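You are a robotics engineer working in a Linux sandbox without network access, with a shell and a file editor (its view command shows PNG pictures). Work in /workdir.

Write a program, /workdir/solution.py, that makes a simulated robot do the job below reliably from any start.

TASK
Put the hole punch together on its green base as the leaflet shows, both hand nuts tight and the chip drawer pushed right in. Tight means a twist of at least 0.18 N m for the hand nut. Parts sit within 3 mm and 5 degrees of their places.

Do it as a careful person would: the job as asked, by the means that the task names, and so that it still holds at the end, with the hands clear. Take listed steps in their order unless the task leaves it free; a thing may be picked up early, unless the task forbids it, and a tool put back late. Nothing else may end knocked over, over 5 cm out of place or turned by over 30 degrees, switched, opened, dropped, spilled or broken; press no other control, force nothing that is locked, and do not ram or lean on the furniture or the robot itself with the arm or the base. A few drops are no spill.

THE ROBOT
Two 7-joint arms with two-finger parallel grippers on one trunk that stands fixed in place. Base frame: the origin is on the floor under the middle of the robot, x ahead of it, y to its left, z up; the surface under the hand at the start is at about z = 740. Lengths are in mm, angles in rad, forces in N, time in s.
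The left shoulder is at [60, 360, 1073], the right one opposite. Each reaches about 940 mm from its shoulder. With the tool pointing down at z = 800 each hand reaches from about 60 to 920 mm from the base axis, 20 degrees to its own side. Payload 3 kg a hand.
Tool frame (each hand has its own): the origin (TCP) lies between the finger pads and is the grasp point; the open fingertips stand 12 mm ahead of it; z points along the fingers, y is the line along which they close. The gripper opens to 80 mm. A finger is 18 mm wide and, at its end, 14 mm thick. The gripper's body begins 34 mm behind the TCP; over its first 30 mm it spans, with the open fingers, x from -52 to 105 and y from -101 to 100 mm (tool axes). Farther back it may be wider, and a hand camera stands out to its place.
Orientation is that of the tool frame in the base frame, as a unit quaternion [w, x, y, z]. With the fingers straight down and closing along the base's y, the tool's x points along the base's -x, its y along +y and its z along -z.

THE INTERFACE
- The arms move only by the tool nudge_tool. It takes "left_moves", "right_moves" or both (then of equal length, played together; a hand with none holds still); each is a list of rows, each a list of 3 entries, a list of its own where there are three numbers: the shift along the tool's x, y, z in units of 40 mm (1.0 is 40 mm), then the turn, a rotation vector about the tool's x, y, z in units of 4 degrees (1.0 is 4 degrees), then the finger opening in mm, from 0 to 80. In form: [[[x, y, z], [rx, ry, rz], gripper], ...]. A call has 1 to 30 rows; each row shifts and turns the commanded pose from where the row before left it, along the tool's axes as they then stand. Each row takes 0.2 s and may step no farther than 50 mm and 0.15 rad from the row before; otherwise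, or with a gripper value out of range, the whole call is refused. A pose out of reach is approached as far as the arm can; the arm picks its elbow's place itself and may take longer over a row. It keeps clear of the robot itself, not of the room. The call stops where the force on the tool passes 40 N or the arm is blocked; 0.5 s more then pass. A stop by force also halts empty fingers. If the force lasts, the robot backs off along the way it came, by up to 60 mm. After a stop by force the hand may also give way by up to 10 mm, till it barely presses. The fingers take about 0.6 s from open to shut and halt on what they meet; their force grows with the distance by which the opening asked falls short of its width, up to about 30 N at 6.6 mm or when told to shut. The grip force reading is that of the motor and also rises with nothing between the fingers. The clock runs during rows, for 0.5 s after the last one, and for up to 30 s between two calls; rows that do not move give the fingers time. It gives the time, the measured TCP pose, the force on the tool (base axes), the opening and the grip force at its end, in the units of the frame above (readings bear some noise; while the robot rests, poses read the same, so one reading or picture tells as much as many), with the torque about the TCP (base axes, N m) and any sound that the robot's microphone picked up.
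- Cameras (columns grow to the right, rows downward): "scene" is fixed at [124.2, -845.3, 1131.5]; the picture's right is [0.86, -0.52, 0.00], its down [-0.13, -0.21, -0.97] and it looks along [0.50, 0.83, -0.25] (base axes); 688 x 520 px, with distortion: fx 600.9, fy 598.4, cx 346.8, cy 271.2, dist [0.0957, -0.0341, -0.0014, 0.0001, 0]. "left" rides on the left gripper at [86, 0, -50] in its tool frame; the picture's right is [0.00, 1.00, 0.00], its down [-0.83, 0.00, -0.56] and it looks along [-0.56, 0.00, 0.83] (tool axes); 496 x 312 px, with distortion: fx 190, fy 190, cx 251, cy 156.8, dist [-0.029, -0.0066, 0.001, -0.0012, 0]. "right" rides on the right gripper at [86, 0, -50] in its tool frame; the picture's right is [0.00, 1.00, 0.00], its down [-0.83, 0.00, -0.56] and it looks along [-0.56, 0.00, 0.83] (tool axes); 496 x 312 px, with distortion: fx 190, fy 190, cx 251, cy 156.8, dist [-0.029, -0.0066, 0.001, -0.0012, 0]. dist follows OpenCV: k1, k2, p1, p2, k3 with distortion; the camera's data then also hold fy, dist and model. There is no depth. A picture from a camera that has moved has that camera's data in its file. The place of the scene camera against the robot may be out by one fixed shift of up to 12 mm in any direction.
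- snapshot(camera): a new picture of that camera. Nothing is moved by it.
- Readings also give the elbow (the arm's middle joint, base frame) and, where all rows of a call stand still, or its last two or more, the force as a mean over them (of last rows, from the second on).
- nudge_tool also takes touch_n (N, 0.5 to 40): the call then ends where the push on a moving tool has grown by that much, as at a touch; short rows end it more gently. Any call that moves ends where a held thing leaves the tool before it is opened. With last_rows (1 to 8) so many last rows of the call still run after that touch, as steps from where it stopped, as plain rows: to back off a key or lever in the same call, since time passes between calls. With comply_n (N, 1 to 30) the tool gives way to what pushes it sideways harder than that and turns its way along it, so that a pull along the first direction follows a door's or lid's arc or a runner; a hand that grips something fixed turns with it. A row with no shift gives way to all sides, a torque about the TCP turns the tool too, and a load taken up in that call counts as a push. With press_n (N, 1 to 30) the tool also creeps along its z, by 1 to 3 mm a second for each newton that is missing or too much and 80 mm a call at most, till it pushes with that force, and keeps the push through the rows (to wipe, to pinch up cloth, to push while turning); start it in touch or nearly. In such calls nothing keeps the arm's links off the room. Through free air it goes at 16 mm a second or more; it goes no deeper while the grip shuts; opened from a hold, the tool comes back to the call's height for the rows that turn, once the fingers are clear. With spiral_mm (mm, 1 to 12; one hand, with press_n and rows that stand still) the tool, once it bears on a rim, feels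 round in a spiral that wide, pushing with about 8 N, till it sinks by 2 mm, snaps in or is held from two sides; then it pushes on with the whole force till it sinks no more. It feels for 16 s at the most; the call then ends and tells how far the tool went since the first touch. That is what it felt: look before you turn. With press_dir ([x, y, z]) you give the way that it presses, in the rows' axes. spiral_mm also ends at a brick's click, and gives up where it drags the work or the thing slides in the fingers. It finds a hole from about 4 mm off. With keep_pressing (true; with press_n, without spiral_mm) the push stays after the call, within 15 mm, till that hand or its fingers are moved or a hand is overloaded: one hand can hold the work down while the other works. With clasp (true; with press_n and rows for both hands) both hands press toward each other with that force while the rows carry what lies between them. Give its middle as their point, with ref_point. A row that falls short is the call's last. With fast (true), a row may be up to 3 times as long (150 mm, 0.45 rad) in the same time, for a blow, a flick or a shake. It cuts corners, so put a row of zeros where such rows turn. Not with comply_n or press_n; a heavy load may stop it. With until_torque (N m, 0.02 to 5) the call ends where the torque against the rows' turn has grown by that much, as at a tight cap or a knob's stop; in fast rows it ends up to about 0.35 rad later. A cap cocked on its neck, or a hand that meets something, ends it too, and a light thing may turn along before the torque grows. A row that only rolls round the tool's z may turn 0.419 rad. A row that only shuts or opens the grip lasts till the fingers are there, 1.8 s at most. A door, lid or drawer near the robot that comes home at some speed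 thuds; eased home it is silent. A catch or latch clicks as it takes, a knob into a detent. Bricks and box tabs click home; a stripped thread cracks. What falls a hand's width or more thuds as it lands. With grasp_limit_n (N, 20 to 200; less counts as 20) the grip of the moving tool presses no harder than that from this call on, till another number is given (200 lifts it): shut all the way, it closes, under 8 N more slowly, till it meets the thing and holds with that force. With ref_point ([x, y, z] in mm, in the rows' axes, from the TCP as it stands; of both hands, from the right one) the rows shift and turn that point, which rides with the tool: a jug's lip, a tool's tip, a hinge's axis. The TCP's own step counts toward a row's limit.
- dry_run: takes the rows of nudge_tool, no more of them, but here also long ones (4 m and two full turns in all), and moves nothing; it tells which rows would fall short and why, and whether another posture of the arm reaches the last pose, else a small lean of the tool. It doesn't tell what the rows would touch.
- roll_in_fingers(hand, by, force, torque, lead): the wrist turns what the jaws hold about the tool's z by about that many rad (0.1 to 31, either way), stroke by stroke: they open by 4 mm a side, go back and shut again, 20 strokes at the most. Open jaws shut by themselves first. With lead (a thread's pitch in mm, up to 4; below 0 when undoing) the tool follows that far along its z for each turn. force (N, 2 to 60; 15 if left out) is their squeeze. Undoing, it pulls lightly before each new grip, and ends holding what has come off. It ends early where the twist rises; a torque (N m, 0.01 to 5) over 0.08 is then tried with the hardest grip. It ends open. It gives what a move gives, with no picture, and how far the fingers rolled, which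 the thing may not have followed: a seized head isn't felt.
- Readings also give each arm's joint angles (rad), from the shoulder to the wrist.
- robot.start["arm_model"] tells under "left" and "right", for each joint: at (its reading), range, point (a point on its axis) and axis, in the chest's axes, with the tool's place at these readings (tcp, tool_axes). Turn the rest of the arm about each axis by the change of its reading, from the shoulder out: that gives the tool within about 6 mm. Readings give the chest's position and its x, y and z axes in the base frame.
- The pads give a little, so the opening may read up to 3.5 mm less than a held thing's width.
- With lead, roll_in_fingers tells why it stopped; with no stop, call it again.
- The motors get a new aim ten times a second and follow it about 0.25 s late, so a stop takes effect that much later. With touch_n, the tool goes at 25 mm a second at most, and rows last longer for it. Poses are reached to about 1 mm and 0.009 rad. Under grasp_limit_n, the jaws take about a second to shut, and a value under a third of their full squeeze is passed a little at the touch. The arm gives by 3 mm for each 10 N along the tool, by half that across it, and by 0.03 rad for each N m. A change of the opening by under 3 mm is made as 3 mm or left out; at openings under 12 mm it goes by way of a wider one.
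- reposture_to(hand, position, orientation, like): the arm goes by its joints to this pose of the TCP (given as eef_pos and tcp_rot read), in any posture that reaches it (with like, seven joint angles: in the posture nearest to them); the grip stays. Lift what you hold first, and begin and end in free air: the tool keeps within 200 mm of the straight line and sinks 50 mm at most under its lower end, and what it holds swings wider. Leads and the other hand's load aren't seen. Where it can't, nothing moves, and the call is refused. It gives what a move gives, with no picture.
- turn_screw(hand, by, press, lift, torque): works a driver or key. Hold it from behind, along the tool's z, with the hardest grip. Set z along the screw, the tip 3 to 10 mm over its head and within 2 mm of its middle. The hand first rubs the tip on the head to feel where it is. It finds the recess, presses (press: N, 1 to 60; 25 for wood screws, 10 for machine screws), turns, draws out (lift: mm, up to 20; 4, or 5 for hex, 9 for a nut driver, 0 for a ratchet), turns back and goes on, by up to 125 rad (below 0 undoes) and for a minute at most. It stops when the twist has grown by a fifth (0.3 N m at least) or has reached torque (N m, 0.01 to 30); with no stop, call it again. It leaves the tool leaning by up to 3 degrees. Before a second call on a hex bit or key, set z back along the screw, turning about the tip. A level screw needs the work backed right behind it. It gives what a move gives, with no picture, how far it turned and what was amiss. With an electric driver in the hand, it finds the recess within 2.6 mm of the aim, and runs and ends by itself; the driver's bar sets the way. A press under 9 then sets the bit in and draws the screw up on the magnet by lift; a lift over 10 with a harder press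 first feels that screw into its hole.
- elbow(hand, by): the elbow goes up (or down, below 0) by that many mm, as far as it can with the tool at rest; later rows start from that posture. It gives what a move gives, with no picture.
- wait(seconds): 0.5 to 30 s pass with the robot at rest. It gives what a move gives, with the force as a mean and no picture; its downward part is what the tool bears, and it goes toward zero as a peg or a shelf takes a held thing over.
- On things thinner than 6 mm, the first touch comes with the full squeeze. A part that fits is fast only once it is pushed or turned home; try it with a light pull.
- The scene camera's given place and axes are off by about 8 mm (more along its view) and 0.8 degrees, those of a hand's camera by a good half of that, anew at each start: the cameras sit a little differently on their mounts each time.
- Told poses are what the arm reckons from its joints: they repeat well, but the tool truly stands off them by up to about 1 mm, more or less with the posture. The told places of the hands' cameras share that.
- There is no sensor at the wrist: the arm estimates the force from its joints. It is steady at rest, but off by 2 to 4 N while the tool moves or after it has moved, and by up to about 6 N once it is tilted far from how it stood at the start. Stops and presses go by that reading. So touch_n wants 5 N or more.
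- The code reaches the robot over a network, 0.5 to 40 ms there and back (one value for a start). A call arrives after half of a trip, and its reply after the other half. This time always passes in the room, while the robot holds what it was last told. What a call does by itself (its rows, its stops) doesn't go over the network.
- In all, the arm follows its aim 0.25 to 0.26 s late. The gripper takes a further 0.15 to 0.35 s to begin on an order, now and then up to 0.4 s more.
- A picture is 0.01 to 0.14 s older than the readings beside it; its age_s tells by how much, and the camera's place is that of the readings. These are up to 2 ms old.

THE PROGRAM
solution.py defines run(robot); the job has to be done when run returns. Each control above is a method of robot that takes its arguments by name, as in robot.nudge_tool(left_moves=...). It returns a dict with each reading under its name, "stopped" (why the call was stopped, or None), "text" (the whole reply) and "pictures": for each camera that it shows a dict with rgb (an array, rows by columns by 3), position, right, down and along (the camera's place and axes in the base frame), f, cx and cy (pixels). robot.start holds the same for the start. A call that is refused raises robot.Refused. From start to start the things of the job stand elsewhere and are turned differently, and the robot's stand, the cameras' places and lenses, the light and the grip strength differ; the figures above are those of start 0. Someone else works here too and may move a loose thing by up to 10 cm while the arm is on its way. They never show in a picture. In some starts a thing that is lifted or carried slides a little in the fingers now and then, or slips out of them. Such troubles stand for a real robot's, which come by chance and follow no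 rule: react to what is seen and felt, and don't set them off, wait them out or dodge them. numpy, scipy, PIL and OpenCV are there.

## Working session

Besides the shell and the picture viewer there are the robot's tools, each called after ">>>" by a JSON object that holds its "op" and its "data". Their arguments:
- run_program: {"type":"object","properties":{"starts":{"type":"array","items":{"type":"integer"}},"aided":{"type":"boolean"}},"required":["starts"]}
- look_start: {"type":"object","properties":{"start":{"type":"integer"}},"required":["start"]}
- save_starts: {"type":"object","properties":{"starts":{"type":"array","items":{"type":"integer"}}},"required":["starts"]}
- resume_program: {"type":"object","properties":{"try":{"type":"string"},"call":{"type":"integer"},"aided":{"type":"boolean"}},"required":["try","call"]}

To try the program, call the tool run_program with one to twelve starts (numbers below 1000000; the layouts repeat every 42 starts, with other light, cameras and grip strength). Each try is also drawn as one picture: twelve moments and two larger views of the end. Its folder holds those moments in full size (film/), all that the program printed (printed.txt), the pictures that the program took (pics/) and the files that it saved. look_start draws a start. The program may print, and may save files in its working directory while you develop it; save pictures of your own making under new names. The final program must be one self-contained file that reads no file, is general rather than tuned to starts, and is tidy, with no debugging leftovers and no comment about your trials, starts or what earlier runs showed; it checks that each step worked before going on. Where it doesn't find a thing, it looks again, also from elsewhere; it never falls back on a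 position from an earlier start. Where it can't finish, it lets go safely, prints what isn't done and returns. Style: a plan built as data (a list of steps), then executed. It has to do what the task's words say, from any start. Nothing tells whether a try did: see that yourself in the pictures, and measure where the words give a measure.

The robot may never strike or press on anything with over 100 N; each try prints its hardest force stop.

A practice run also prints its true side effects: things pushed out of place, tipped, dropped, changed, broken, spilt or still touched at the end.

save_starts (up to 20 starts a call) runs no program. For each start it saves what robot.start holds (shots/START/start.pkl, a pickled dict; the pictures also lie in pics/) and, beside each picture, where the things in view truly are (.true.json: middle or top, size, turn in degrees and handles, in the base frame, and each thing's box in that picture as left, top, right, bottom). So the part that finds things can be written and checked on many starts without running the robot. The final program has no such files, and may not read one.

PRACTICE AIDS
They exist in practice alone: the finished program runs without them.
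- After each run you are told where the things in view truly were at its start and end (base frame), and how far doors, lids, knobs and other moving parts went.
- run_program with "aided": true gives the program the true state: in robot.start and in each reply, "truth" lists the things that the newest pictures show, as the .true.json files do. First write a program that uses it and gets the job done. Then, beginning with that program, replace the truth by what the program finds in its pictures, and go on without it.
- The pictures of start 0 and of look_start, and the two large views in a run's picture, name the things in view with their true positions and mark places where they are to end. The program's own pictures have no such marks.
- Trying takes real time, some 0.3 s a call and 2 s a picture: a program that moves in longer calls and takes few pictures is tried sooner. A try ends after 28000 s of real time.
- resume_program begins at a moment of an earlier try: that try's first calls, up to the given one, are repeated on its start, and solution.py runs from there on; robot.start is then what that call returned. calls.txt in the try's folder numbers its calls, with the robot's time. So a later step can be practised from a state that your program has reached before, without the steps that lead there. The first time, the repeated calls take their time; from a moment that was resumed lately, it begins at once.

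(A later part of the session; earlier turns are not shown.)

```bash
cd /workdir && cat src/55_plan.py src/60_steps.py; cat rec.py; cat build.sh
```

```text
# ---------------------------------------------------------------- ways to take and give

@dataclass
class Grip:
    """A family of ways to hold a part that lies with a certain tilt.

    The pads' lowest corner reaches past the anchor by the bite. In each list the first is the best.
    Its use is to "fit" the part, to "lift" it to a better place only, or to "drag" it a little way.
    """
    kind: Kind
    tilt: float
    use: str
    anchors: list
    width: float
    bites: tuple
    yaws: tuple
    pitches: tuple = (0, 15, -15, 30, -30)
    cost: float = 0.0


def askew(yaws, *angles):
    return [yaw + side * angle for angle in angles for yaw in yaws for side in (-1, 1)]


ALONG, ACROSS = (90, 270), (0, 180)
GRIPS = [
    Grip(DIE, 0, "fit", [(x, 0, 6) for x in (0, 10, -10, 20, -20)], 44, (9, 4.7), ACROSS),
    Grip(DIE, 0, "drag", [(x, 0, 6) for x in (40, -40, 70, -70, 80, -80)], 44, (9, 4.7), ACROSS, (0, 15, -15)),
    Grip(SPACER, 0, "fit", [(0, 0, 5)], 20, (8, 3.9), (90,)),
    Grip(GUIDE, 0, "fit", [(0, 0, 18)], 44, (8, 6), ACROSS, (0,)),
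    Grip(GUIDE, 0, "drag", [(x, 0, 18) for x in (75, -75)], 44, (8, 6), ACROSS, (0,)),
    Grip(NUT, 0, "fit", [(0, 0, 16)], 30, (10, 6, 3.5), (90,)),
    Grip(NUT, 90, "lift", [(0, 0, 8)], 30, (10,), ALONG, (45, 35)),
    Grip(SPRING, 0, "fit", [(0, 0, 26)], 12, (12, 7), (90,)),
    Grip(SPRING, 0, "lift", [(0, y, 26) for y in (5, -5, 7.5, -7.5)], 12, (14, 7), (90,), cost=1),
    Grip(SPRING, 90, "fit", [(0, 0, 21), (0, 0, 5)], 12, (4.3, 3), ALONG, (35, 42, 28, 50)),
    Grip(SPRING, 90, "lift", [(0, 0, z) for z in (13, 21, 5, 27, -1)], 12, (4.3, 3), ALONG),
    Grip(SPRING, 90, "lift", [(x, 0, 13) for x in (0, 5, -5)], 26, (4.3, 3), ACROSS, (0,), cost=1),
    Grip(PIN, 0, "fit", [(0, 0, 49)], 14, (12, 7), (90,)),
    Grip(PIN, 90, "fit", [(0, 0, 44.5)], 14, (5.5, 4), ALONG, (35, 42, 28, 50, 21)),
    Grip(PIN, 90, "lift", [(0, 0, z) for z in (44.5, 40, 50)], 14, (5.5, 4, 2), ALONG),
    Grip(PIN, 90, "lift", [(0, 0, z) for z in (27, 20, 12)], 6, (3.6, 2.3, 1.2), ALONG, cost=1),
    Grip(PIN, 90, "lift", [(0, 0, 44.5)], 17, (5.5, 4), askew(ALONG, 18, 36), (0, 15, -15), cost=2),
    Grip(PIN, 90, "lift", [(x, 0, 24.5) for x in (0, 4, -4)], 50, (4.2, 3), ACROSS, (0, 15, -15), cost=3),
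    Grip(PIN, 90, "lift", [(x, 0, 24.5) for x in (0, 3, -3)], 51, (4.2, 3), askew(ACROSS, 9, 18), (0, 15, -15), cost=4),
    Grip(PIN, 180, "lift", [(0, 0, 44.5)], 14, (3.5,), (90,), (42, -42)),
    Grip(BAR, 0, "fit", [(0, 0, 38)], 35, (20, 14), range(0, 360, 30)),
    Grip(DRAWER, 0, "fit", [(0, -33, 16), (0, -37, 16)], 24, (13.5,), ALONG),
]
TURNS = np.array([spin(Z, yaw) for yaw in range(0, 360, 15)])
PLAYS = {6.0: 0.0, 4.0: 0.8, 2.5: 2.5}
ROOM_COSTS = np.array([np.inf, 7, 3, 1, 0, 0])


@dataclass
class Hold:
    """Where the tool is in the frame of the part."""
    tool: np.ndarray
    width: float
    cost: float
    use: str


@dataclass
class Stance:
    """A hand at one end of a transfer; 'choice' tells which of the offered poses it is."""
    hand: Hand
    tool: np.ndarray
    joints: np.ndarray
    opening: float
    cost: float
    choice: int


@dataclass
class Transfer:
    thing: Thing
    hold: Hold
    take: Stance
    give: Stance
    goal: np.ndarray


def squared(thing):
    """The thing stood straight if it nearly is; a lying round thing is rolled until its x is level."""
    axis, pose = thing.pose[:3, 2], thing.pose
    if thing.tilt < 5:
        pose = nudged(pose, np.r_[0, 0, 0, turn_vector(swing(axis, Z))], thing.kind.middle)
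    elif thing.kind.round and 45 < thing.tilt < 135:
        across = unit(np.cross(Z, axis))
        pose = pose_of(pose[:3, 3], [across, np.cross(axis, across), axis])
    return Thing(thing.kind, pose, thing.support)


def rolls_of(thing):
    """The poses that are all the same to a round thing that stands."""
    return thing.pose @ TURNS if thing.kind.round and not 45 < thing.tilt < 135 else thing.pose[None]


def holds(thing, uses):
    tilt = 90 * round(thing.tilt / 90)
    upward = spin(X, -thing.tilt if tilt == 90 else tilt)
    own, found = Solids([(np.eye(4), thing.kind.solids)]), []
    for grip in (grip for grip in GRIPS if grip.kind is thing.kind and grip.tilt == tilt and grip.use in uses):
        for anchor, bite, yaw, pitch in itertools.product(grip.anchors, grip.bites, grip.yaws, grip.pitches):
            corner = 12 * np.cos(np.radians(pitch)) + 9.5 * abs(np.sin(np.radians(pitch)))
            tool = shift(*anchor) @ upward @ spin(Z, yaw) @ shift(z=corner - bite) @ spin(Y, pitch) @ DOWN
            cost = grip.anchors.index(anchor) / 2 + 2 * grip.bites.index(bite) + abs(pitch - grip.pitches[0]) / 12
            if own.gaps(apply(tool, fingers(grip.width + 6))).min() > 1:
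                found.append(Hold(tool, grip.width, grip.cost + cost, grip.use))
    return sorted(found, key=lambda hold: hold.cost)


def stances(hands, tools, width, relief):
    """For each hand that can stand at one of these poses: its best stance."""
    choices = np.flatnonzero(tools[:, 2, 2] < -0.42)
    room = np.full(len(choices), len(MARGINS))
    for points in (fingers(width), BODY):
        room = np.minimum(room, relief.room(spread_over(tools[choices], points)))
        choices, room = choices[room > 0], room[room > 0]
    costs = np.array([cost + ROOM_COSTS[np.minimum(room, relief.room(spread_over(tools[choices], fingers(width + 2 * play))))]
                      for play, cost in PLAYS.items()])
    usable = np.isfinite(costs.min(axis=0))
    choices, costs, best = choices[usable], costs[:, usable], {}
    for hand in hands if len(choices) else ():
        joints, slack = hand.arm.postures(tools[choices])
        arms = forearms(hand.arm, joints)
        across = -np.sign(hand.arm.shoulder[1]) * arms[:, :len(BALL), 1].mean(axis=1)
        totals = costs.min(axis=0) + 9 * (0.5 - slack).clip(0) + (across / 100).clip(0) + 0.3 * np.abs(joints[:, 4])
        totals[(slack < 0.08) | (across > 260) | (relief.room(arms) < len(MARGINS) - 1)] = np.inf
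        i = totals.argmin()
        if np.isfinite(totals[i]):
            opening = width + 2 * list(PLAYS)[costs[:, i].argmin()]
            best[hand] = Stance(hand, tools[choices[i]], joints[i], opening, totals[i], choices[i])
    return best


def letting_go(goals, kind, hold, height=0.0):
    """The tool's poses for leaving a part at these goals: high enough to keep the fingers off the ground."""
    tools = goals @ hold.tool
    ground = spread_over(goals, kind.points)[..., 2].min(axis=1)
    lowest = spread_over(tools, fingers(hold.width)[fingers(0)[:, 2] > 11])[..., 2].min(axis=1)
    tools[:, 2, 3] += np.maximum(height, ground + 1.2 - lowest)
    return tools


def transfer(hands, thing, goals, relief, uses, height=0.0):
    """The cheapest way to take the thing to one of the goals, if there is any."""
    thing, best = squared(thing), None
    poses = rolls_of(thing)
    for hold in holds(thing, uses):
        if hold.cost + 0.7 > cost_of(best):
            break
        takes = stances(hands, poses @ hold.tool, hold.width, relief)
        gives = stances(takes, letting_go(goals, thing.kind, hold, height), hold.width, relief) if takes else {}
        ways = [Transfer(Thing(thing.kind, poses[takes[hand].choice]), hold, takes[hand], give, goals[give.choice])
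                for hand, give in gives.items()]
        best = min([best, *ways], key=cost_of)
    return best


def cost_of(way):
    return way.hold.cost + way.take.cost + way.give.cost if way else 99.0


def likes_of(kind, seat):
    """The poses at which a part fills a seat."""
    flipped = [seat @ shift(z=26) @ spin(X, 180) @ TURNS] if kind is SPRING else []
    return np.concatenate([seat @ TURNS, *flipped]) if kind.round else seat[None]


def free_places(kind, base, relief):
    """Resting poses on bare table in front of the base and beside it, the most open and handy first."""
    rest = resting(kind, kind.lies[0], 0)
    rests = rest[None] if kind.round and not kind.lies[0] else TURNS[::2] @ rest
    spots = apply(base.pose, np.mgrid[-300:301:25, -250:1:25, 0:1].reshape(3, -1).T)[:, :2]
    places = np.concatenate([shift(*spot) @ rests for spot in spots])
    clearings = relief.clearings(spread_over(places, kind.core[:60]))
    merits = np.minimum(clearings, 55) - 0.15 * np.linalg.norm(places[:, :2, 3] - [480, 0], axis=1)
    order = np.argsort(-merits)
    return places[order[clearings[order] > 20]]


def lift_aside(hands, thing, places, relief, onward):
    """A transfer to one of these places, and its cost together with that of going onward from there."""
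    best, upright = (np.inf, None), thing.kind.round and not thing.kind.lies[0]
    for _ in range(6):
        way = len(places) and transfer(hands, thing, likes_of(thing.kind, places[0]) if upright else places[:30],
                                       relief, ("fit", "lift"))
        if not way:
            break
        later = onward(Thing(thing.kind, way.goal))
        best = min(best, (cost_of(way) + later, way), key=lambda pair: pair[0])
        if later < 3.5:
            break
        turned = np.linalg.norm(turn_vector(places @ inverse(way.goal)), axis=1) > 40
        places = places[(np.linalg.norm(places[:, :3, 3] - way.goal[:3, 3], axis=1) > 90) | turned & (not upright)]
    return best


def drag_aside(hands, thing, relief, onward):
    """A short level shift of the thing, and its cost together with that of going onward from there."""
    best = np.inf, None
    for x, y in ((0, 25), (0, -25), (0, 45), (0, -45), (60, 0), (-60, 0)):
        passed = np.array([thing.pose @ shift(x * share, y * share) for share in (0.3, 0.65, 1)])
        if relief.room(spread_over(passed, thing.kind.points) + 3 * Z).min() > 0:
            way = transfer(hands, thing, passed[-1:], relief, ("drag",))
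            if way:
                best = min(best, (cost_of(way) + onward(Thing(thing.kind, way.goal)) + 3, way), key=lambda pair: pair[0])
    return best


# ---------------------------------------------------------------- the leaflet

@dataclass
class Step:
    """One step of the plan. Seats are places in the frame of the base.

    A part comes in along 'way', lined up with the part 'on'. It first meets that part 'mouth' short of
    its seat, where it must be within 'play' of its line, and is let go 'drop' above its seat.
    """
    words: str
    action: str
    kind: Kind = None
    seats: tuple = ()
    on: Kind = BASE
    mouth: float = 0.0
    drop: float = 0.0
    play: float = 0.6
    way: tuple = (0, 0, -1)


PLAN = [
    Step("find the base and the parts", "survey"),
    Step("lay the die plate over the studs", "fit", DIE, [(0, 0, 28)], mouth=42),
    Step("drop a spacer on each stud", "fit", SPACER, [(x, y, 34) for x, y in STUDS], mouth=36),
    Step("move parts away that the punch would shut in", "make_room"),
    Step("set the guide block on the spacers", "fit", GUIDE, [(0, 0, 39)], mouth=31),
    Step("start a hand nut on each stud", "fit", NUT, [(x, y, 64) for x, y in STUDS], mouth=6),
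    Step("turn both hand nuts tight", "tighten", NUT, [(x, y, 57) for x, y in STUDS]),
    Step("stand a spring in each counterbore", "fit", SPRING, [(x, y, 53) for x, y in ROW], GUIDE, mouth=4, play=0.35),
    Step("drop a pin through each spring", "fit", PIN, [(x, y, 39) for x, y in ROW], GUIDE, mouth=40, drop=17, play=0.8),
    Step("slip the press bar over the posts", "fit", BAR, [(0, -10, 88)], GUIDE, mouth=21),
    Step("start the chip drawer in its slot", "fit", DRAWER, [(0, -52, 1)], mouth=40, play=0.8, way=(0, 1, 0)),
    Step("push the chip drawer right in", "push_home", DRAWER, [(0, -22, 2)]),
]
FITTING = {step.kind: step for step in PLAN if step.action == "fit"}
STOCK = {BOARD: 1, DIE: 1, GUIDE: 1, REST: 1, BAR: 1, DRAWER: 1, NUT: 2, SPACER: 2, SPRING: 4, PIN: 4}


class Unfinished(Exception):
    """The job cannot go on."""


class Bench:
    """What stands on the table, and the choice of the next thing to move."""

    def __init__(self, hands):
        self.hands, self.base = hands, None
        self.things, self.seated = [], []

    def loose(self, *kinds):
        return [thing for thing in self.things if thing.kind in (kinds or FITTING) and thing not in self.seated]

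    def without(self, *things):
        return [thing for thing in self.things if thing not in things]

    def seats(self, step):
        return [self.base.pose @ shift(*seat) for seat in step.seats]

    def free_seats(self, step):
        taken = [thing.pose for thing in self.seated if thing.kind is step.kind]
        return [seat for seat in self.seats(step) if all(abs((inverse(seat) @ pose)[0, 3]) > 10 for pose in taken)]

    def fitting(self, thing, relief):
        """The best way to put the thing straight into a free seat."""
        step = FITTING[thing.kind]
        goals = np.concatenate([likes_of(step.kind, seat) for seat in self.free_seats(step)])
        return transfer(self.hands, thing, goals, relief, ("fit",), step.drop)

    def at_its_turn(self, thing):
        """The relief as it will be when the thing is to be fitted."""
        earlier = list(itertools.takewhile(lambda kind: kind is not thing.kind, FITTING))
        built = [Thing(kind, seat) for kind in earlier for seat in self.free_seats(FITTING[kind])]
        return Relief(self.without(*self.loose(*earlier, thing.kind)) + built)

    def moving_aside(self, thing, others, freeing=None):
        """The best way to bring the thing to a place from which it can be fitted, and the cost of it all.

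        With 'freeing' it must also leave room to take that other thing.
        """
        relief, later = Relief(others), self.at_its_turn(thing)

        def onward(moved):
            blocked = freeing and not self.can_take(freeing, [other for other in others if other is not freeing] + [moved])
            return cost_of(self.fitting(moved, later)) + 99 * bool(blocked)

        best = lift_aside(self.hands, thing, free_places(thing.kind, self.base, relief), relief, onward)
        return best if best[0] < 25 else min(best, drag_aside(self.hands, thing, relief, onward), key=lambda pair: pair[0])

    def can_take(self, thing, others):
        thing, relief = squared(thing), Relief(others)
        return any(stances(self.hands, rolls_of(thing) @ hold.tool, hold.width, relief) for hold in holds(thing, ("fit", "lift")))

    def next_move(self, step):
        """A loose part of this step, or one that is in its way; how to move it; and whether that fits it."""
        parts = self.loose(step.kind)
        ways = [self.fitting(part, Relief(self.without(part))) for part in parts]
        options = [(cost_of(way), part, way, True) for part, way in zip(parts, ways)]
        for part in parts if min(map(cost_of, ways)) > 8 else ():
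            cost, way = self.moving_aside(part, self.without(part))
            options.append((cost + 3, part, way, False))
            for other in neighbours(part, self.loose()) if min(option[0] for option in options) > 12 else ():
                if self.can_take(part, self.without(part, other)) and not self.can_take(part, self.without(part)):
                    cost, way = self.moving_aside(other, self.without(other), freeing=part)
                    options.append((cost + 6, other, way, False))
        cost, *best = min(options, key=lambda option: option[0])
        return best if cost < 99 else None

    def early_move(self, part):
        """A way to move the part aside now, if it would be hard to take once the punch has grown."""
        later = cost_of(self.fitting(part, self.at_its_turn(part)))
        cost, way = self.moving_aside(part, self.without(part)) if later > 6 else (0, None)
        return way if cost + 3 < later else None


import pickle as _pk, time as _tm, traceback as _tb
np.set_printoptions(precision=1,suppress=True,linewidth=200,legacy='1.25')
_NF=[]; _R=[]
def note(*a):
    if not _NF: _NF.append(open('notes.txt','w'))
    print('%d'%(len(_R[0].log)-1) if _R else '',*a,file=_NF[0],flush=True)
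_NAMES={'spacer':'brass spacer','spring':'return spring','pin':'punch pin'}
def truth(hand,kind,pose,goal):
    if not _R: return
    T=[t for n,k,r in _R[0].log[-2:] for t in r.get('truth',[]) if t['name']==_NAMES.get(kind.name,kind.name)]
    m=apply(pose,kind.middle)
    if T:
        t=min(T[::-1],key=lambda t:np.linalg.norm(t['centre']-m)); note('  TRUE',t['centre'],'est',m,'yaw',t['yaw'],'tilt',t['tilt'])
class _Rec:
    def __init__(s,r): s.r=r; s.start=r.start; s.Refused=r.Refused; s.log=[('start',{},s._pack(r.start))]; s.t=_tm.time()
    def _pack(s,r):
        r=dict(r)
        if 'pictures' in r: r['pictures']={c:{**p,'rgb':cv2.imencode('.png',p['rgb'])[1]} for c,p in r['pictures'].items()}
        return r
    def __getattr__(s,n):
        def f(**k):
            t=_tm.time()
            try: r=getattr(s.r,n)(**k)
            except s.Refused as e: note('REFUSED',n,str(e)[:200]); s.log.append((n,k,{'refused':str(e)})); raise
            s.log.append((n,k,{**s._pack(r),'real':_tm.time()-t}))
            x=[l for l in r['text'].split('\n') if 'sound' in l or 'hear' in l]
            if x: note('SOUND',*x)
            return r
        return f
_J=[]
_init=Job.__init__
def _jinit(s,*a): _init(s,*a); _J.append(s)
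Job.__init__=_jinit
_run=run
def run(robot):
    r=_Rec(robot); _R.append(r)
    try: _run(r)
    except Exception: note(_tb.format_exc()); print('CRASH')
    finally:
        _pk.dump(r.log,open('log.pkl','wb'))
        if _J: _pk.dump({h.side:(h.offset,h.mount,h.table_tint) for h in _J[0].hands},open('cal.pkl','wb'))
        note('END real %.0f s, in calls %.0f s'%(_tm.time()-r.t,sum(l[2].get('real',0) for l in r.log)))
cd /workdir
if [ "$1" = final ]; then cat src/*.py | grep -v '  #D$' > solution.py; else cat src/*.py rec.py > solution.py; fi
python -c "import ast;ast.parse(open('/workdir/solution.py').read())"; wc -l solution.py
```

```bash
cd /workdir && ls runs | tail -5; ls runs/025_start0 | head; cut -c1-190 runs/025_start22/notes.txt | grep -v stroke | head -330
```

```text
024_start4239
024_start4240
024_start4241
025_start0
025_start22
cal.pkl
calls.txt
film
film.png
log.pkl
notes.txt
pics
printed.txt
solution.py
0 STEP find the base and the parts
34 base [579.2 100.3 739.6] -89.97170739416836 0.5457161498061687
34   found board 1 (array([ 579., -115.,  753.]), 0.31)
34   found die plate 1 (array([474., 266., 750.]), 0.4)
34   found guide block 1 (array([677., 371., 774.]), 0.27)
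34   found slat rest 1 (array([489., 301., 743.]), 0.38)
34   found press bar 1 (array([670.,  60., 758.]), 0.27)
34   found chip drawer 1 (array([ 609., -267.,  748.]), 0.54)
34   found hand nut 2 (array([ 724., -186.,  747.]), 0.43) (array([ 601., -160.,  755.]), 0.23)
34   found spacer 2 (array([ 557., -160.,  758.]), 0.29) (array([ 513., -160.,  758.]), 0.27)
34   found spring 4 (array([ 413., -150.,  752.]), 0.56) (array([346.,  33., 752.]), 0.52) (array([ 722., -367.,  752.]), 0.46) (array([ 369., -195.,  753.]), 0.45)
34   found pin 4 (array([447.,  52., 746.]), 0.36) (array([714., -76., 745.]), 0.35) (array([647., 199., 745.]), 0.3) (array([ 497., -261.,  746.]), 0.25)
34 STEP lay the die plate over the studs
34 MOVE die plate fit left [474.3 265.8 750.2] -> [579.2 100.3 767.6] w 44 56.0 cost 0 1 0
36   refit die plate 0.45 [474.5 265.9 750.7] [0.2 0.1 0.5] tilt 1
38   at grip [ 0.1 -0.9 -0.2] None
39   width 43.9 [-0.2  0.6  0.3]
42   in hand 0.71 [-0.1 -0.   1.2] [0.8 0.2 0.2]
42   correction 0.60 [ 0.3 -0.   0.4]
42   off [-0.2  0.1  0.9] 1.2
42   TRUE [580.0, 100.0, 818.0] est [579.8 100.3 816.8] yaw -90.0 tilt 1
43   insert 42.1 of 41.8 [ 0.8 -0.1 -2.7] None
46   refit die plate 0.65 [579.6 100.  770. ] [ 0.4 -0.4 -0.6] tilt 0
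46   TRUE [580.0, 100.0, 771.0] est [579.2 100.3 770.6] yaw -90.0 tilt 0
46 STEP drop a spacer on each stud
46 MOVE spacer fit right [ 557.3 -160.5  758.4] -> [591.2  22.3 773.6] w 20 32.0 cost 0 1 0
47 travel True None [ 379.2  480.5 1077. ] [ 380.  480. 1080.]
50   refit spacer 0.36 [ 557.1 -160.6  757.8] [-0.1 -0.2 -0.5] tilt 1
52   at grip [-0.  -0.3  0.1] None
53   width 18.1 [ 0.8 -0.6  0.2]
56   in hand 0.57 [0.2 0.  0.2] [-0.   0.4  0. ]
56   correction 0.43 [-0.4  0.3 -0.1]
56   off [ 0.8 -0.1 -1.1] 0.5
58   in hand 0.59 [ 0.1 -0.   0.2] [-0.   0.3 -0. ]
58   correction 0.41 [-0.3  0.3 -0.1]
58   off [-0.5  0.4 -0.7] 0.1
58   TRUE [593.0, 22.0, 818.0] est [591.5  22.2 816.7] yaw -84.0 tilt 0
59   insert 36.4 of 35.8 [-0.8 -0.5 -0.1] None
62   refit spacer 0.42 [591.5  22.4 776.8] [0.2 0.1 0.7] tilt 1
62   TRUE [592.0, 22.0, 776.0] est [591.2  22.3 776.1] yaw -84.0 tilt 0
62 MOVE spacer fit left [ 513.2 -160.4  758.4] -> [591.2 178.3 773.6] w 20 32.0 cost 0 2 0
67   refit spacer 0.39 [ 512.9 -160.5  758. ] [-0.3 -0.2 -0.4] tilt 1
69   at grip [-0.4  0.3  0.6] None
70   width 19.2 [ 1.2  0.3 -0.2]
74   in hand 0.51 [0.8 0.  0.5] [0.  0.5 0. ]
74   correction 0.77 [ 0.  -0.4  0.3]
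74   off [ 1.6 -0.3 -0.6] 0.5
76   in hand 0.55 [0.7 0.  0.6] [0.  0.6 0. ]
76   correction 0.74 [ 0.1 -0.2  0.3]
76   off [0.1 0.2 0.1] 0.1
76   TRUE [592.0, 178.0, 817.0] est [591.2 178.  816.3] yaw -164.0 tilt 1
77   insert 37.0 of 35.8 [0.  0.5 0.9] None
80   refit spacer 0.48 [591.5 178.9 776.1] [0.4 0.6 0. ] tilt 0
80   TRUE [592.0, 178.0, 776.0] est [591.2 178.3 776.1] yaw -164.0 tilt 0
80 STEP move parts away that the punch would shut in
80 MOVE pin lift right [713.9 -76.  745.2] -> [441.5 -70.9 742.8] w 14 26.0 cost 0 1 0
83   refit pin 0.46 [714.6 -75.6 745. ] [ 0.7  0.4 -0.2] tilt 88
83   no longer clear
83 MOVE pin lift left [647.  198.9 745. ] -> [383.2 -37.6 742.8] w 6 18.0 cost 4 1 0
86   refit pin 0.17 [647.3 198.8 744.5] [ 0.3 -0.1 -0.5] tilt 82
88   at grip [0.4 0.4 1.1] None
89   width 4.8 [-0.4 -0.9  1.6]
96   refit pin 0.20 [403.6 -48.  742.8] [-1.   1.9 -1.8] tilt 84
96   TRUE [405.0, -49.0, 745.0] est [403.6 -48.  742.8] yaw 61.0 tilt 84
96 MOVE pin lift right [714.6 -75.6 745. ] -> [392.   79.1 742.8] w 6 18.0 cost 1 0 0
100   refit pin 0.44 [715.1 -75.7 745.2] [ 0.5 -0.1  0.2] tilt 89
102   at grip [-0.5  0.6  0.4] None
103   width 4.8 [-0.4 -0.2 -1.1]
109   refit pin 0.35 [406.1  98.4 746.6] [ 0.9 -3.3  0.3] tilt 87
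109   TRUE [408.0, 99.0, 745.0] est [406.1  98.4 746.6] yaw 149.0 tilt 84
109 STEP set the guide block on the spacers
109 MOVE guide block fit left [676.7 371.1 774.3] -> [579.2 100.3 778.6] w 44 56.0 cost 0 0 0
113   refit guide block 0.39 [676.7 371.2 774.7] [0.  0.1 0.4] tilt 1
115   at grip [0.3 0.2 2.1] None
116   width 43.9 [ 1.5 -0.1  3.6]
119   in hand 0.54 [-0.9  0.   1.1] [-0.1  0.1 -0.1]
119   correction 0.55 [ 0.4 -0.   0. ]
119   off [ 0.5 -0.1  2.8] 0.6
121   in hand 0.54 [-0.9  0.1  1.1] [-0.1  0.1 -0.1]
121   correction 0.22 [ 0.  -0.   0.2]
121   off [-1.  -0.2  0. ] 0.3
123   off [-0.8 -0.1  0. ] 0.2
123   TRUE [580.0, 100.0, 849.0] est [579.6 100.4 848.7] yaw -90.0 tilt 0
124   insert 36.0 of 35.0 [-0.5  0.6 -3.8] None
127   refit guide block 0.38 [578.2  99.3 813.3] [-1.  -1.1 -0.3] tilt 2
127   TRUE [579.0, 99.0, 814.0] est [578.2  99.3 813.3] yaw -90.0 tilt 2
127 STEP start a hand nut on each stud
127 MOVE hand nut fit right [ 724.4 -186.   747.4] -> [591.2  22.3 803.6] w 30 42.0 cost 0 0 0
131   refit hand nut 0.30 [ 725.1 -185.9  747.7] [0.7 0.1 0.3] tilt 1
133   at grip [ 0.3  0.3 -0.6] None
134   width 28.3 [-0.7  0.  -1. ]
137   in hand 0.44 [-0.3 -0.1  0.4] [ 0.1 -0.1  0. ]
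137   correction 0.20 [-0.5  0.3  0.1]
137   off [-0.3 -0.1  0.1] 0.5
137   TRUE [592.0, 22.0, 822.0] est [591.   22.6 821.6] yaw -9.0 tilt 1
138   insert 9.5 of 10.0 [-0.2  0.3  1. ] None
141   refit hand nut 0.35 [591.3  22.5 811.9] [0.1 0.2 0.3] tilt 1
141   TRUE [592.0, 22.0, 812.0] est [591.2  22.3 811.6] yaw -7.0 tilt 0
141 MOVE hand nut fit left [ 601.4 -160.3  755.4] -> [591.2 178.3 803.6] w 30 42.0 cost 0 1 0
146   refit hand nut 0.25 [ 601.2 -160.4  755.2] [-0.1 -0.1 -0.2] tilt 1
148   at grip [ 0.5  0.2 -0.7] None
149   width 29.1 [-0.1  0.2 -0.7]
153   in hand 0.30 [1.6 0.1 0.2] [-0.1  0.6 -0. ]
153   correction 0.78 [ 0.3 -0.2  0.2]
153   off [ 3.5  0.5 -0.8] 0.8
155   in hand 0.32 [1.9 0.1 0.1] [-0.1  0.7 -0. ]
155   correction 0.73 [ 0.  -0.1  0.3]
155   off [-0.5 -0.  -0. ] 0.3
155   TRUE [593.0, 179.0, 822.0] est [591.6 178.3 821.9] yaw -166.0 tilt 0
156   insert 10.1 of 10.0 [-0.1  0.8  1.4] stopped in row 5 (left hand): the force on the tool changed by as much as was asked; the commanded pose now lies on the row's line, as far along as
159   refit hand nut 0.28 [590.8 177.7 812.3] [-0.3 -0.6  0.7] tilt 1
159   TRUE [592.0, 178.0, 812.0] est [591.2 178.3 811.6] yaw -165.0 tilt 0
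159 STEP turn both hand nuts tight
161   correction 0.66 [ 0.3 -0.2  0.1]
219   TRUE [592.0, 178.0, 805.0] est [591.2 178.3 804.6] yaw -171.0 tilt 0
221   correction 0.76 [0.3 0.  0.2]
297   TRUE [592.0, 22.0, 805.0] est [591.2  22.3 804.6] yaw 118.0 tilt 0
297 STEP stand a spring in each counterbore
297 MOVE spring fit right [345.7  32.8 752.3] -> [569.2  84.3 792.6] w 12 24.0 cost 0 0 0
301   refit spring 0.59 [345.5  32.1 751.6] [-0.1 -0.6 -0.7] tilt 4
303   at grip [-0.2  0.3 -0.1] None
304   width 10.8 [-1.  -0.3 -0.6]
307   in hand 0.39 [-0.5 -0.1  0.3] [ 0.1 -1.4  0. ]
307   correction 0.41 [0.8 0.7 0.7]
307   off [ 1.8 -0.7  0.8] 1.4
309   in hand 0.56 [-0.8 -0.   0.4] [-0.  -2.4  0. ]
309   correction 0.39 [0.8 0.7 0.9]
309   off [ 0.4  0.1 -0. ] 1.0
311   off [ 0.   0.4 -0.4] 0.4
311   TRUE [572.0, 84.0, 817.0] est [570.   84.6 814.9] yaw 6.0 tilt 2
312   insert 7.0 of 8.0 [-0.4 -0.1 -0.3] stopped in row 5 (right hand): the force on the tool changed by as much as was asked; the commanded pose now lies on the row's line, as far along as 
315   refit spring 0.00 [569.2  84.2 805.5] [-0.  -0.1 -0.1] tilt 0
315   refit spring 0.00 [569.9  83.5 808.8] [-0.7 -1.8  0.4] tilt 3
315 look_around [570.6  85.2 808.4]
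320 reposture left [ 0.2  0.4  0.2  2.  -0.2  0.7  2. ] [ 0.5  0.4  0.   2.  -0.   0.7 -0.9]
324   refit press bar 0.18 [670.8  59.7 757.9] [ 0.6 -0.3 -0.6] tilt 1
324   refit pin 0.26 [446.7  51.8 744.7] [-0.  -0.  -0.9] tilt 85
324   refit pin 0.17 [407.2  99.3 745.7] [ 1.1  0.9 -0.8] tilt 84
324   found spring 1 (array([484.,  90., 744.]), 0.45)
324   TRUE [484.0, 90.0, 746.0] est [483.6  90.2 743.9] yaw -126.0 tilt 90
324 MOVE spring fit right [ 722.4 -366.9  752.4] -> [569.2  84.3 792.6] w 12 24.0 cost 0 0 0
327   refit spring 0.64 [ 723.6 -367.4  752.1] [ 1.2 -0.5 -0.3] tilt 6
329   at grip [ 0.4 -0.7 -0.2] None
330   width 10.8 [-0.8  0.  -0.4]
334   in hand 0.33 [-0.3  0.   0.1] [ 0.  -0.5  0. ]
334   correction 0.41 [0.6 0.7 1. ]
334   off [2.6 1.2 1.4] 0.4
336   in hand 0.28 [-0.6  0.1  0. ] [-0.2 -0.8  0. ]
336   correction 0.41 [0.7 0.7 0.9]
336   off [-0.   0.  -0.3] 0.8
336   TRUE [571.0, 85.0, 816.0] est [570.1  85.  814.8] yaw 51.0 tilt 6
337   insert 6.2 of 8.0 [-2.  -2.1  3.6] None
339   in hand 0.32 [-0.1 -0.1  0.2] [ 0.1 -0.5 -0. ]
339   correction 0.43 [0.6 0.8 0.8]
339   off [0.4 0.6 2.4] 1.3
341   in hand 0.29 [-0.1 -0.   0.2] [ 0.  -0.4 -0. ]
341   correction 0.39 [0.5 0.7 1. ]
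341   off [ 0.4 -0.  -0.6] 0.2
341   TRUE [570.0, 85.0, 816.0] est [569.3  85.1 815.2] yaw 52.0 tilt 7
342   insert 7.0 of 8.0 [-2.2 -1.3  2.4] None
345   refit spring 0.00 [569.2  84.1 805.6] [-0.  -0.2 -0. ] tilt 0
345   refit spring 0.00 [569.9  83.5 808.8] [-0.7 -1.6  0.3] tilt 2
345 look_around [570.6  85.1 808.5]
352   refit press bar 0.19 [670.8  59.6 757.9] [-0.  -0.1  0. ] tilt 1
352   refit pin 0.31 [446.2  51.5 744.5] [-0.5 -0.3 -0.2] tilt 84
352   refit pin 0.16 [406.8  99.1 745.7] [-0.3 -0.2 -0. ] tilt 83
352   refit spring 0.47 [483.5  90.  743.9] [-0.1 -0.2 -0. ] tilt 91
352   found spring 1
352   TRUE [484.0, 90.0, 746.0] est [483.5  90.  743.9] yaw -126.0 tilt 90
352 MOVE spring fit left [ 413.1 -150.   752. ] -> [569.2 116.3 792.6] w 12 24.0 cost 0 1 0
352 reposture left [ 0.1  0.5  0.4  2.  -0.3  0.7 -0.8] [ 1.   0.7  0.   1.9 -0.   0.5 -2.9]
356   refit spring 0.63 [ 413.  -150.1  751.8] [-0.2 -0.  -0.2] tilt 3
358   at grip [ 0.1 -0.2 -0.6] None
359   width 11.3 [-1.5  0.7 -0.8]
360 reposture left [ 0.9  0.6  0.   1.9 -0.   0.6 -2.9] [ 0.4  0.5  0.   2.2 -0.   0.5  1.5]
364   in hand 0.74 [-0.4  0.1  0.8] [-0.1 -2.9 -0. ]
364   correction 0.43 [0.3 0.3 0.1]
364   off [-0.7 -0.3 -0.1] 2.8
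366   in hand 0.68 [-0.1  0.1  0.7] [-0.1 -1.8 -0. ]
366   correction 0.43 [ 0.1  0.3 -0.1]
366   off [-0.6  0.  -0.1] 0.9
368   off [ 0.4  0.2 -0.1] 0.1
368   TRUE [569.0, 116.0, 814.0] est [569.  116.3 813.6] yaw -37.0 tilt 2
369   insert 8.6 of 8.0 [ 0.   1.  -0.2] None
372   refit spring 0.60 [568.9 115.5 805.2] [-0.3 -0.8 -0.4] tilt 0
372   TRUE [570.0, 116.0, 806.0] est [569.2 116.3 805.6] yaw -37.0 tilt 0
372 MOVE spring fit left [ 368.7 -194.8  753. ] -> [569.2  84.3 792.6] w 12 24.0 cost 0 1 0
372 reposture left [0.4 0.4 0.  2.2 0.  0.6 1.5] [ 1.1  0.7  0.   1.8 -0.   0.6 -3.1]
376   refit spring 0.64 [ 368.9 -195.   752.5] [ 0.2 -0.2 -0.5] tilt 3
378   at grip [-0.9 -0.3 -0. ] None
379   width 10.7 [ 0.   1.7 -0.4]
383   in hand 0.68 [-0.1 -0.1  0.5] [ 0.1 -1.4 -0. ]
383   correction 0.46 [0.1 0.5 0.1]
383   off [-1.   1.2 -0.9] 1.2
385   in hand 0.73 [-0.7 -0.1  1. ] [ 0.  -3.6  0. ]
385   correction 0.45 [-0.   0.4  0. ]
385   off [-0.7  0.4  0.1] 2.3
387   off [-0.5 -0.7  0.1] 0.3
389   off [ 0.   0.5 -0.1] 0.3
391   off [-0.3  0.5  0.3] 0.4
391   TRUE [570.0, 84.0, 814.0] est [569.4  84.3 813.4] yaw -24.0 tilt 3
392   insert 8.5 of 8.0 [-1.8 -0.6  0.2] None
395   refit spring 0.56 [568.5  84.9 806. ] [-0.7  0.6  0.4] tilt 0
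395   TRUE [570.0, 84.0, 806.0] est [569.2  84.3 805.6] yaw -24.0 tilt 0
395 UNFINISHED stand a spring in each counterbore
395 STEP drop a pin through each spring
395 MOVE pin fit right [ 497.3 -260.7  745.6] -> [569.2  52.3 778.6] w 14 26.0 cost 0 0 0
395 reposture left [ 1.1  0.5 -0.7  2.1  0.4  0.8 -0.6] [-0.4 -0.7  0.   2.7  0.   1.1 -0.4]
398 reposture right [-0.5 -0.7  0.1  2.7  0.1  1.1 -0.4] [ 0.6  0.5 -0.2  2.3 -0.6  0.8 -0.5]
402   refit pin 0.41 [ 497.4 -261.1  744.9] [ 0.1 -0.4 -0.7] tilt 79
404   at grip [ 0.3  0.2 -0.2] None
405   width 12.9 [-1.1 -0.4 -0.7]
408   in hand 0.22 [ 1.8 -0.4 -0.5] [ 0.3  1.4 -0.3]
408   correction 0.32 [0.5 1.1 0.3]
408   off [-0.4  3.   0.1] 1.4
410   in hand 0.18 [-1.8 -0.4  1.9] [ 0.4 -2.5 -0.3]
410   correction 0.31 [0.3 1.2 0.3]
410   off [ 0.5 -3.8 -1.1] 3.8
412   off [-0.2  0.4  0.1] 0.3
412   TRUE [570.0, 51.0, 848.0] est [569.7  53.1 847.3] yaw 165.0 tilt 7
413   insert 26.5 of 27.0 [-0.3 -2.6  1.1] None
416   refit pin 0.22 [569.7  53.  803.3] [0.5 0.6 0.2] tilt 1
416   TRUE [571.0, 67.0, 806.0] est [569.2  52.3 803.1] yaw 171.0 tilt 63
416 MOVE pin fit left [446.2  51.5 744.5] -> [569.2 148.3 778.6] w 14 26.0 cost 0 0 0
417 reposture left [-0.4 -0.7  0.   2.7  0.   1.1 -0.4] [ 1.1  0.6 -0.2  2.2 -0.7  0.7 -0.6]
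421   refit pin 0.41 [446.5  50.9 743.9] [ 0.3 -0.6 -0.6] tilt 81
423   at grip [-0.4 -0.1  0.1] None
424   width 12.9 [-1.2  2.3 -1.1]
427   in hand 0.28 [0.4 0.4 0.6] [-0.3  0.   0.3]
427   correction 0.38 [ 0.2 -0.2  0.2]
427   off [ 0.4 -1.1  0.1] 0.6
429   in hand 0.21 [1.  0.3 0.3] [-0.2 -0.1  0.2]
429   correction 0.40 [0.3 0.4 0.5]
429   off [-0.3  0.2  0.2] 0.4
429   TRUE [571.0, 148.0, 849.0] est [569.7 148.6 847.4] yaw 0.0 tilt 3
430   insert 27.3 of 27.0 [-1.1  1.1 -0.3] None
433   refit pin 0.08 [569.3 148.1 801.4] [ 0.2 -0.2 -1.7] tilt 1
433   refit pin 0.23 [569.2 140.6 817.1] [ 0.1 -6.5 -3.9] tilt 1
433   TRUE [570.0, 135.0, 810.0] est [569.2 140.6 817.1] yaw 2.0 tilt 37
433 MOVE pin fit left [569.2 140.6 817.1] -> [569.2 148.3 778.6] w 14 26.0 cost 0 0 0
435   refit pin 0.00 [569.5 141.2 817.1] [0.2 0.6 0. ] tilt 2
435 look_around [569.2 140.6 817.1]
442   refit press bar 0.15 [670.7  59.7 757.6] [-0.1  0.1 -0.3] tilt 0
442   refit pin 0.15 [407.  100.  745.5] [ 0.1  0.8 -0.3] tilt 83
442   refit spring 0.46 [483.8  90.3 744.2] [0.3 0.3 0.3] tilt 88
442   refit pin 0.09 [572.1 138.6 816.7] [ 2.8 -2.  -0.4] tilt 4
442   found spring 1 (array([478.,  97., 759.]), 0.08)
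442   found pin 1 (array([736., 168., 775.]), 0.07)
442 MOVE pin fit left [407.  100.  745.5] -> [569.2 148.3 778.6] w 14 26.0 cost 0 0 0
444   refit pin 0.36 [407.   99.4 745.1] [ 0.  -0.5 -0.3] tilt 81
446   at grip [ 0.7  0.5 -0.3] None
447   width 12.5 [-1.   1.1  0.1]
450   in hand 0.16 [ 0.1 -0.5 -0.1] [ 0.3  0.1 -0.2]
450   correction 0.42 [ 0.1 -0.1  0.1]
450   off [ 0.1 -1.5 -0.7] 0.3
452   in hand 0.16 [-0.2 -0.6  0.1] [ 0.4 -0.1 -0.3]
452   correction 0.45 [0.1 0.2 0.2]
452   off [0.8 0.2 0.3] 0.5
452   TRUE [569.0, 147.0, 847.0] est [568.7 148.5 847. ] yaw 26.0 tilt 4
453   insert 27.5 of 27.0 [-1.9  2.2 -0.2] None
456   refit pin 0.21 [569.4 147.8 805.8] [ 0.3 -0.5  2.7] tilt 0
456   TRUE [570.0, 141.0, 817.0] est [569.2 148.3 803.1] yaw 20.0 tilt 27
456 MOVE pin fit left [403.6 -48.  742.8] -> [569.2  84.3 778.6] w 14 26.0 cost 2 2 3
458   refit pin 0.27 [404.9 -49.2 742.8] [ 1.3 -1.2 -0. ] tilt 85
460   at grip [ 0.3 -0.9 -0.2] None
461   width 12.8 [-2.1  1.2 -0.1]
462 reposture left [0.7 0.8 0.1 1.6 0.1 1.3 0.2] [ 0.7  0.4 -0.2  2.2  2.5  0.4 -2.7]
466   in hand 0.19 [-0.9 -0.7  0.8] [ 0.5 -1.2 -0.4]
466   correction 0.40 [0.3 0.5 0.3]
466   off [-0.1  0.2 -0.9] 1.4
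466   TRUE [569.0, 86.0, 849.0] est [569.5  85.3 848.4] yaw 61.0 tilt 1
467   insert 2.8 of 27.0 [-0.4  2.5  0. ] stopped in row 5 (left hand): the force on the tool changed by as much as was asked; the commanded pose now lies on the row's line, as far along as 
469   in hand 0.20 [-0.1 -0.1  0. ] [ 0.1  0.1 -0.1]
469   correction 0.42 [0.4 1.1 0.3]
469   off [ 0.4 -0.6 -1. ] 1.5
469   TRUE [568.0, 88.0, 849.0] est [569.1  86.6 848.4] yaw 61.0 tilt 1
470   insert 4.0 of 27.0 [ 1.1  3.3 -2.3] stopped in row 5 (left hand): the force on the tool changed by as much as was asked; the commanded pose now lies on the row's line, as far along as 
472   in hand 0.16 [ 1.3  0.6 -1.6] [-0.5  2.5  0.4]
472   correction 0.41 [0.2 0.8 0.5]
472   off [ 1.3 -3.6 -1.4] 1.4
474   in hand 0.17 [ 0.5  0.4 -0.5] [-0.3  0.9  0.2]
474   correction 0.41 [0.1 0.7 0.2]
474   off [-0.7  1.2  0.2] 1.4
476   off [ 0.3 -0.6 -0.4] 0.2
476   TRUE [567.0, 88.0, 849.0] est [569.   85.6 847.7] yaw 61.0 tilt 7
477   insert 27.9 of 27.0 [-1.   2.4 -0.2] None
480   refit pin 0.14 [569.8  85.  803.4] [0.6 0.6 0.3] tilt 0
480   TRUE [582.0, 66.0, 802.0] est [569.2  84.3 803.1] yaw 178.0 tilt 82
481 reposture right [-0.7 -0.7  0.3  2.7  0.2  1.2 -0.5] [0.7 0.5 0.1 1.9 0.3 1.  0.6]
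506 reposture left [-0.1  0.5  0.6  2.  -0.5  0.8 -0.6] [ 0.6  0.4 -0.2  2.2 -0.5  0.3 -2.1]
516   refit chip drawer 0.56 [ 609.4 -267.4  747.8] [ 0.1 -0.1 -0.2] tilt 1
516   refit press bar 0.26 [670.4  59.9 758.4] [-0.3  0.2  0.9] tilt 1
516   refit spring 0.51 [483.7  90.  744.5] [-0.  -0.2  0.4] tilt 87
516   found spring 1 (array([477., 557., 753.]), 0.07)
516   found pin 1 (array([466.,  74., 744.]), 0.21)
516 MOVE pin fit right [466.3  74.1 744.5] -> [569.2 116.3 778.6] w 14 26.0 cost 1 1 0
516 reposture left [ 0.5  0.3 -0.6  2.1  0.4  0.9  0.7] [-0.4 -0.7  0.   2.7  0.   1.1 -0.4]
519 reposture right [-0.2 -0.7 -0.1  2.7 -0.1  1.1 -0.3] [ 1.2  0.7 -0.3  2.1 -1.5  0.4 -0.7]
523   refit pin 0.29 [466.1  73.8 744.3] [-0.2 -0.3 -0.2] tilt 82
525   at grip [ 0.2 -0.  -0.2] None
526   width 12.9 [-0.6 -2.2 -0.9]
527 reposture right [ 1.1  0.6 -0.2  2.1 -1.4  0.5 -0.8] [ 0.   0.8  0.8  2.   0.4 -0.1 -1.3]
531   in hand 0.17 [-0.3 -0.6 -0.1] [ 0.4 -0.4 -0.2]
531   correction 0.33 [ 0.   0.8 -0.2]
531   off [-0.4  1.5  0.8] 0.7
533   in hand 0.20 [-0.1 -0.6  1. ] [ 0.5 -0.9 -0.2]
533   correction 0.35 [-0.2  0.6  0. ]
533   off [-0.2 -0.2  0.7] 0.5
533   TRUE [569.0, 115.0, 847.0] est [569.1 116.9 846.5] yaw 153.0 tilt 6
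534   insert 3.6 of 27.0 [-2.3 -0.7  0.5] stopped in row 6 (right hand): the force on the tool changed by as much as was asked; the commanded pose now lies on the row's line, as far along as
536   in hand 0.28 [ 2.2  0.3 -1.7] [-0.2  3.4  0.1]
536   correction 0.36 [-0.1  0.9  0.1]
536   off [2.3 4.1 1.3] 2.9
538   in hand 0.24 [ 2.3  0.2 -0.7] [-0.2  2.   0.1]
538   correction 0.32 [-0.1  1.  -0.1]
538   off [-0.5 -0.9 -0.1] 1.1
540   off [ 0.4 -0.5  0.7] 0.2
540   TRUE [568.0, 113.0, 848.0] est [568.7 117.6 846.3] yaw 152.0 tilt 11
541   insert 17.0 of 27.0 [-1.2 -2.9  0.2] stopped in row 9 (right hand): the force on the tool changed by as much as was asked; the commanded pose now lies on the row's line, as far along a
544   refit pin 0.01 [570.  115.9 801.2] [ 0.8 -0.4 -1.9] tilt 1
544   refit pin 0.04 [568.5 120.6 832.5] [-1.4  0.9  1.5] tilt 9
544 look_around [569.9 119.7 831. ]
549 reposture left [ 0.2  0.4  0.2  2.  -0.2  0.7  1.9] [ 0.4  0.4  0.   2.1 -0.   0.7 -1. ]
553   refit press bar 0.17 [670.8  59.5 757.9] [ 0.4 -0.4 -0.5] tilt 1
553   refit spring 0.45 [483.6  90.2 744.3] [-0.1  0.1 -0.2] tilt 88
553   found spring 1 (array([477.,  96., 760.]), 0.06)
553   found pin 1 (array([525., 150., 745.]), 0.25)
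553   TRUE [525.0, 150.0, 745.0] est [524.6 150.4 745.4] yaw 10.0 tilt 84
553 UNFINISHED drop a pin through each spring
553 STEP slip the press bar over the posts
```

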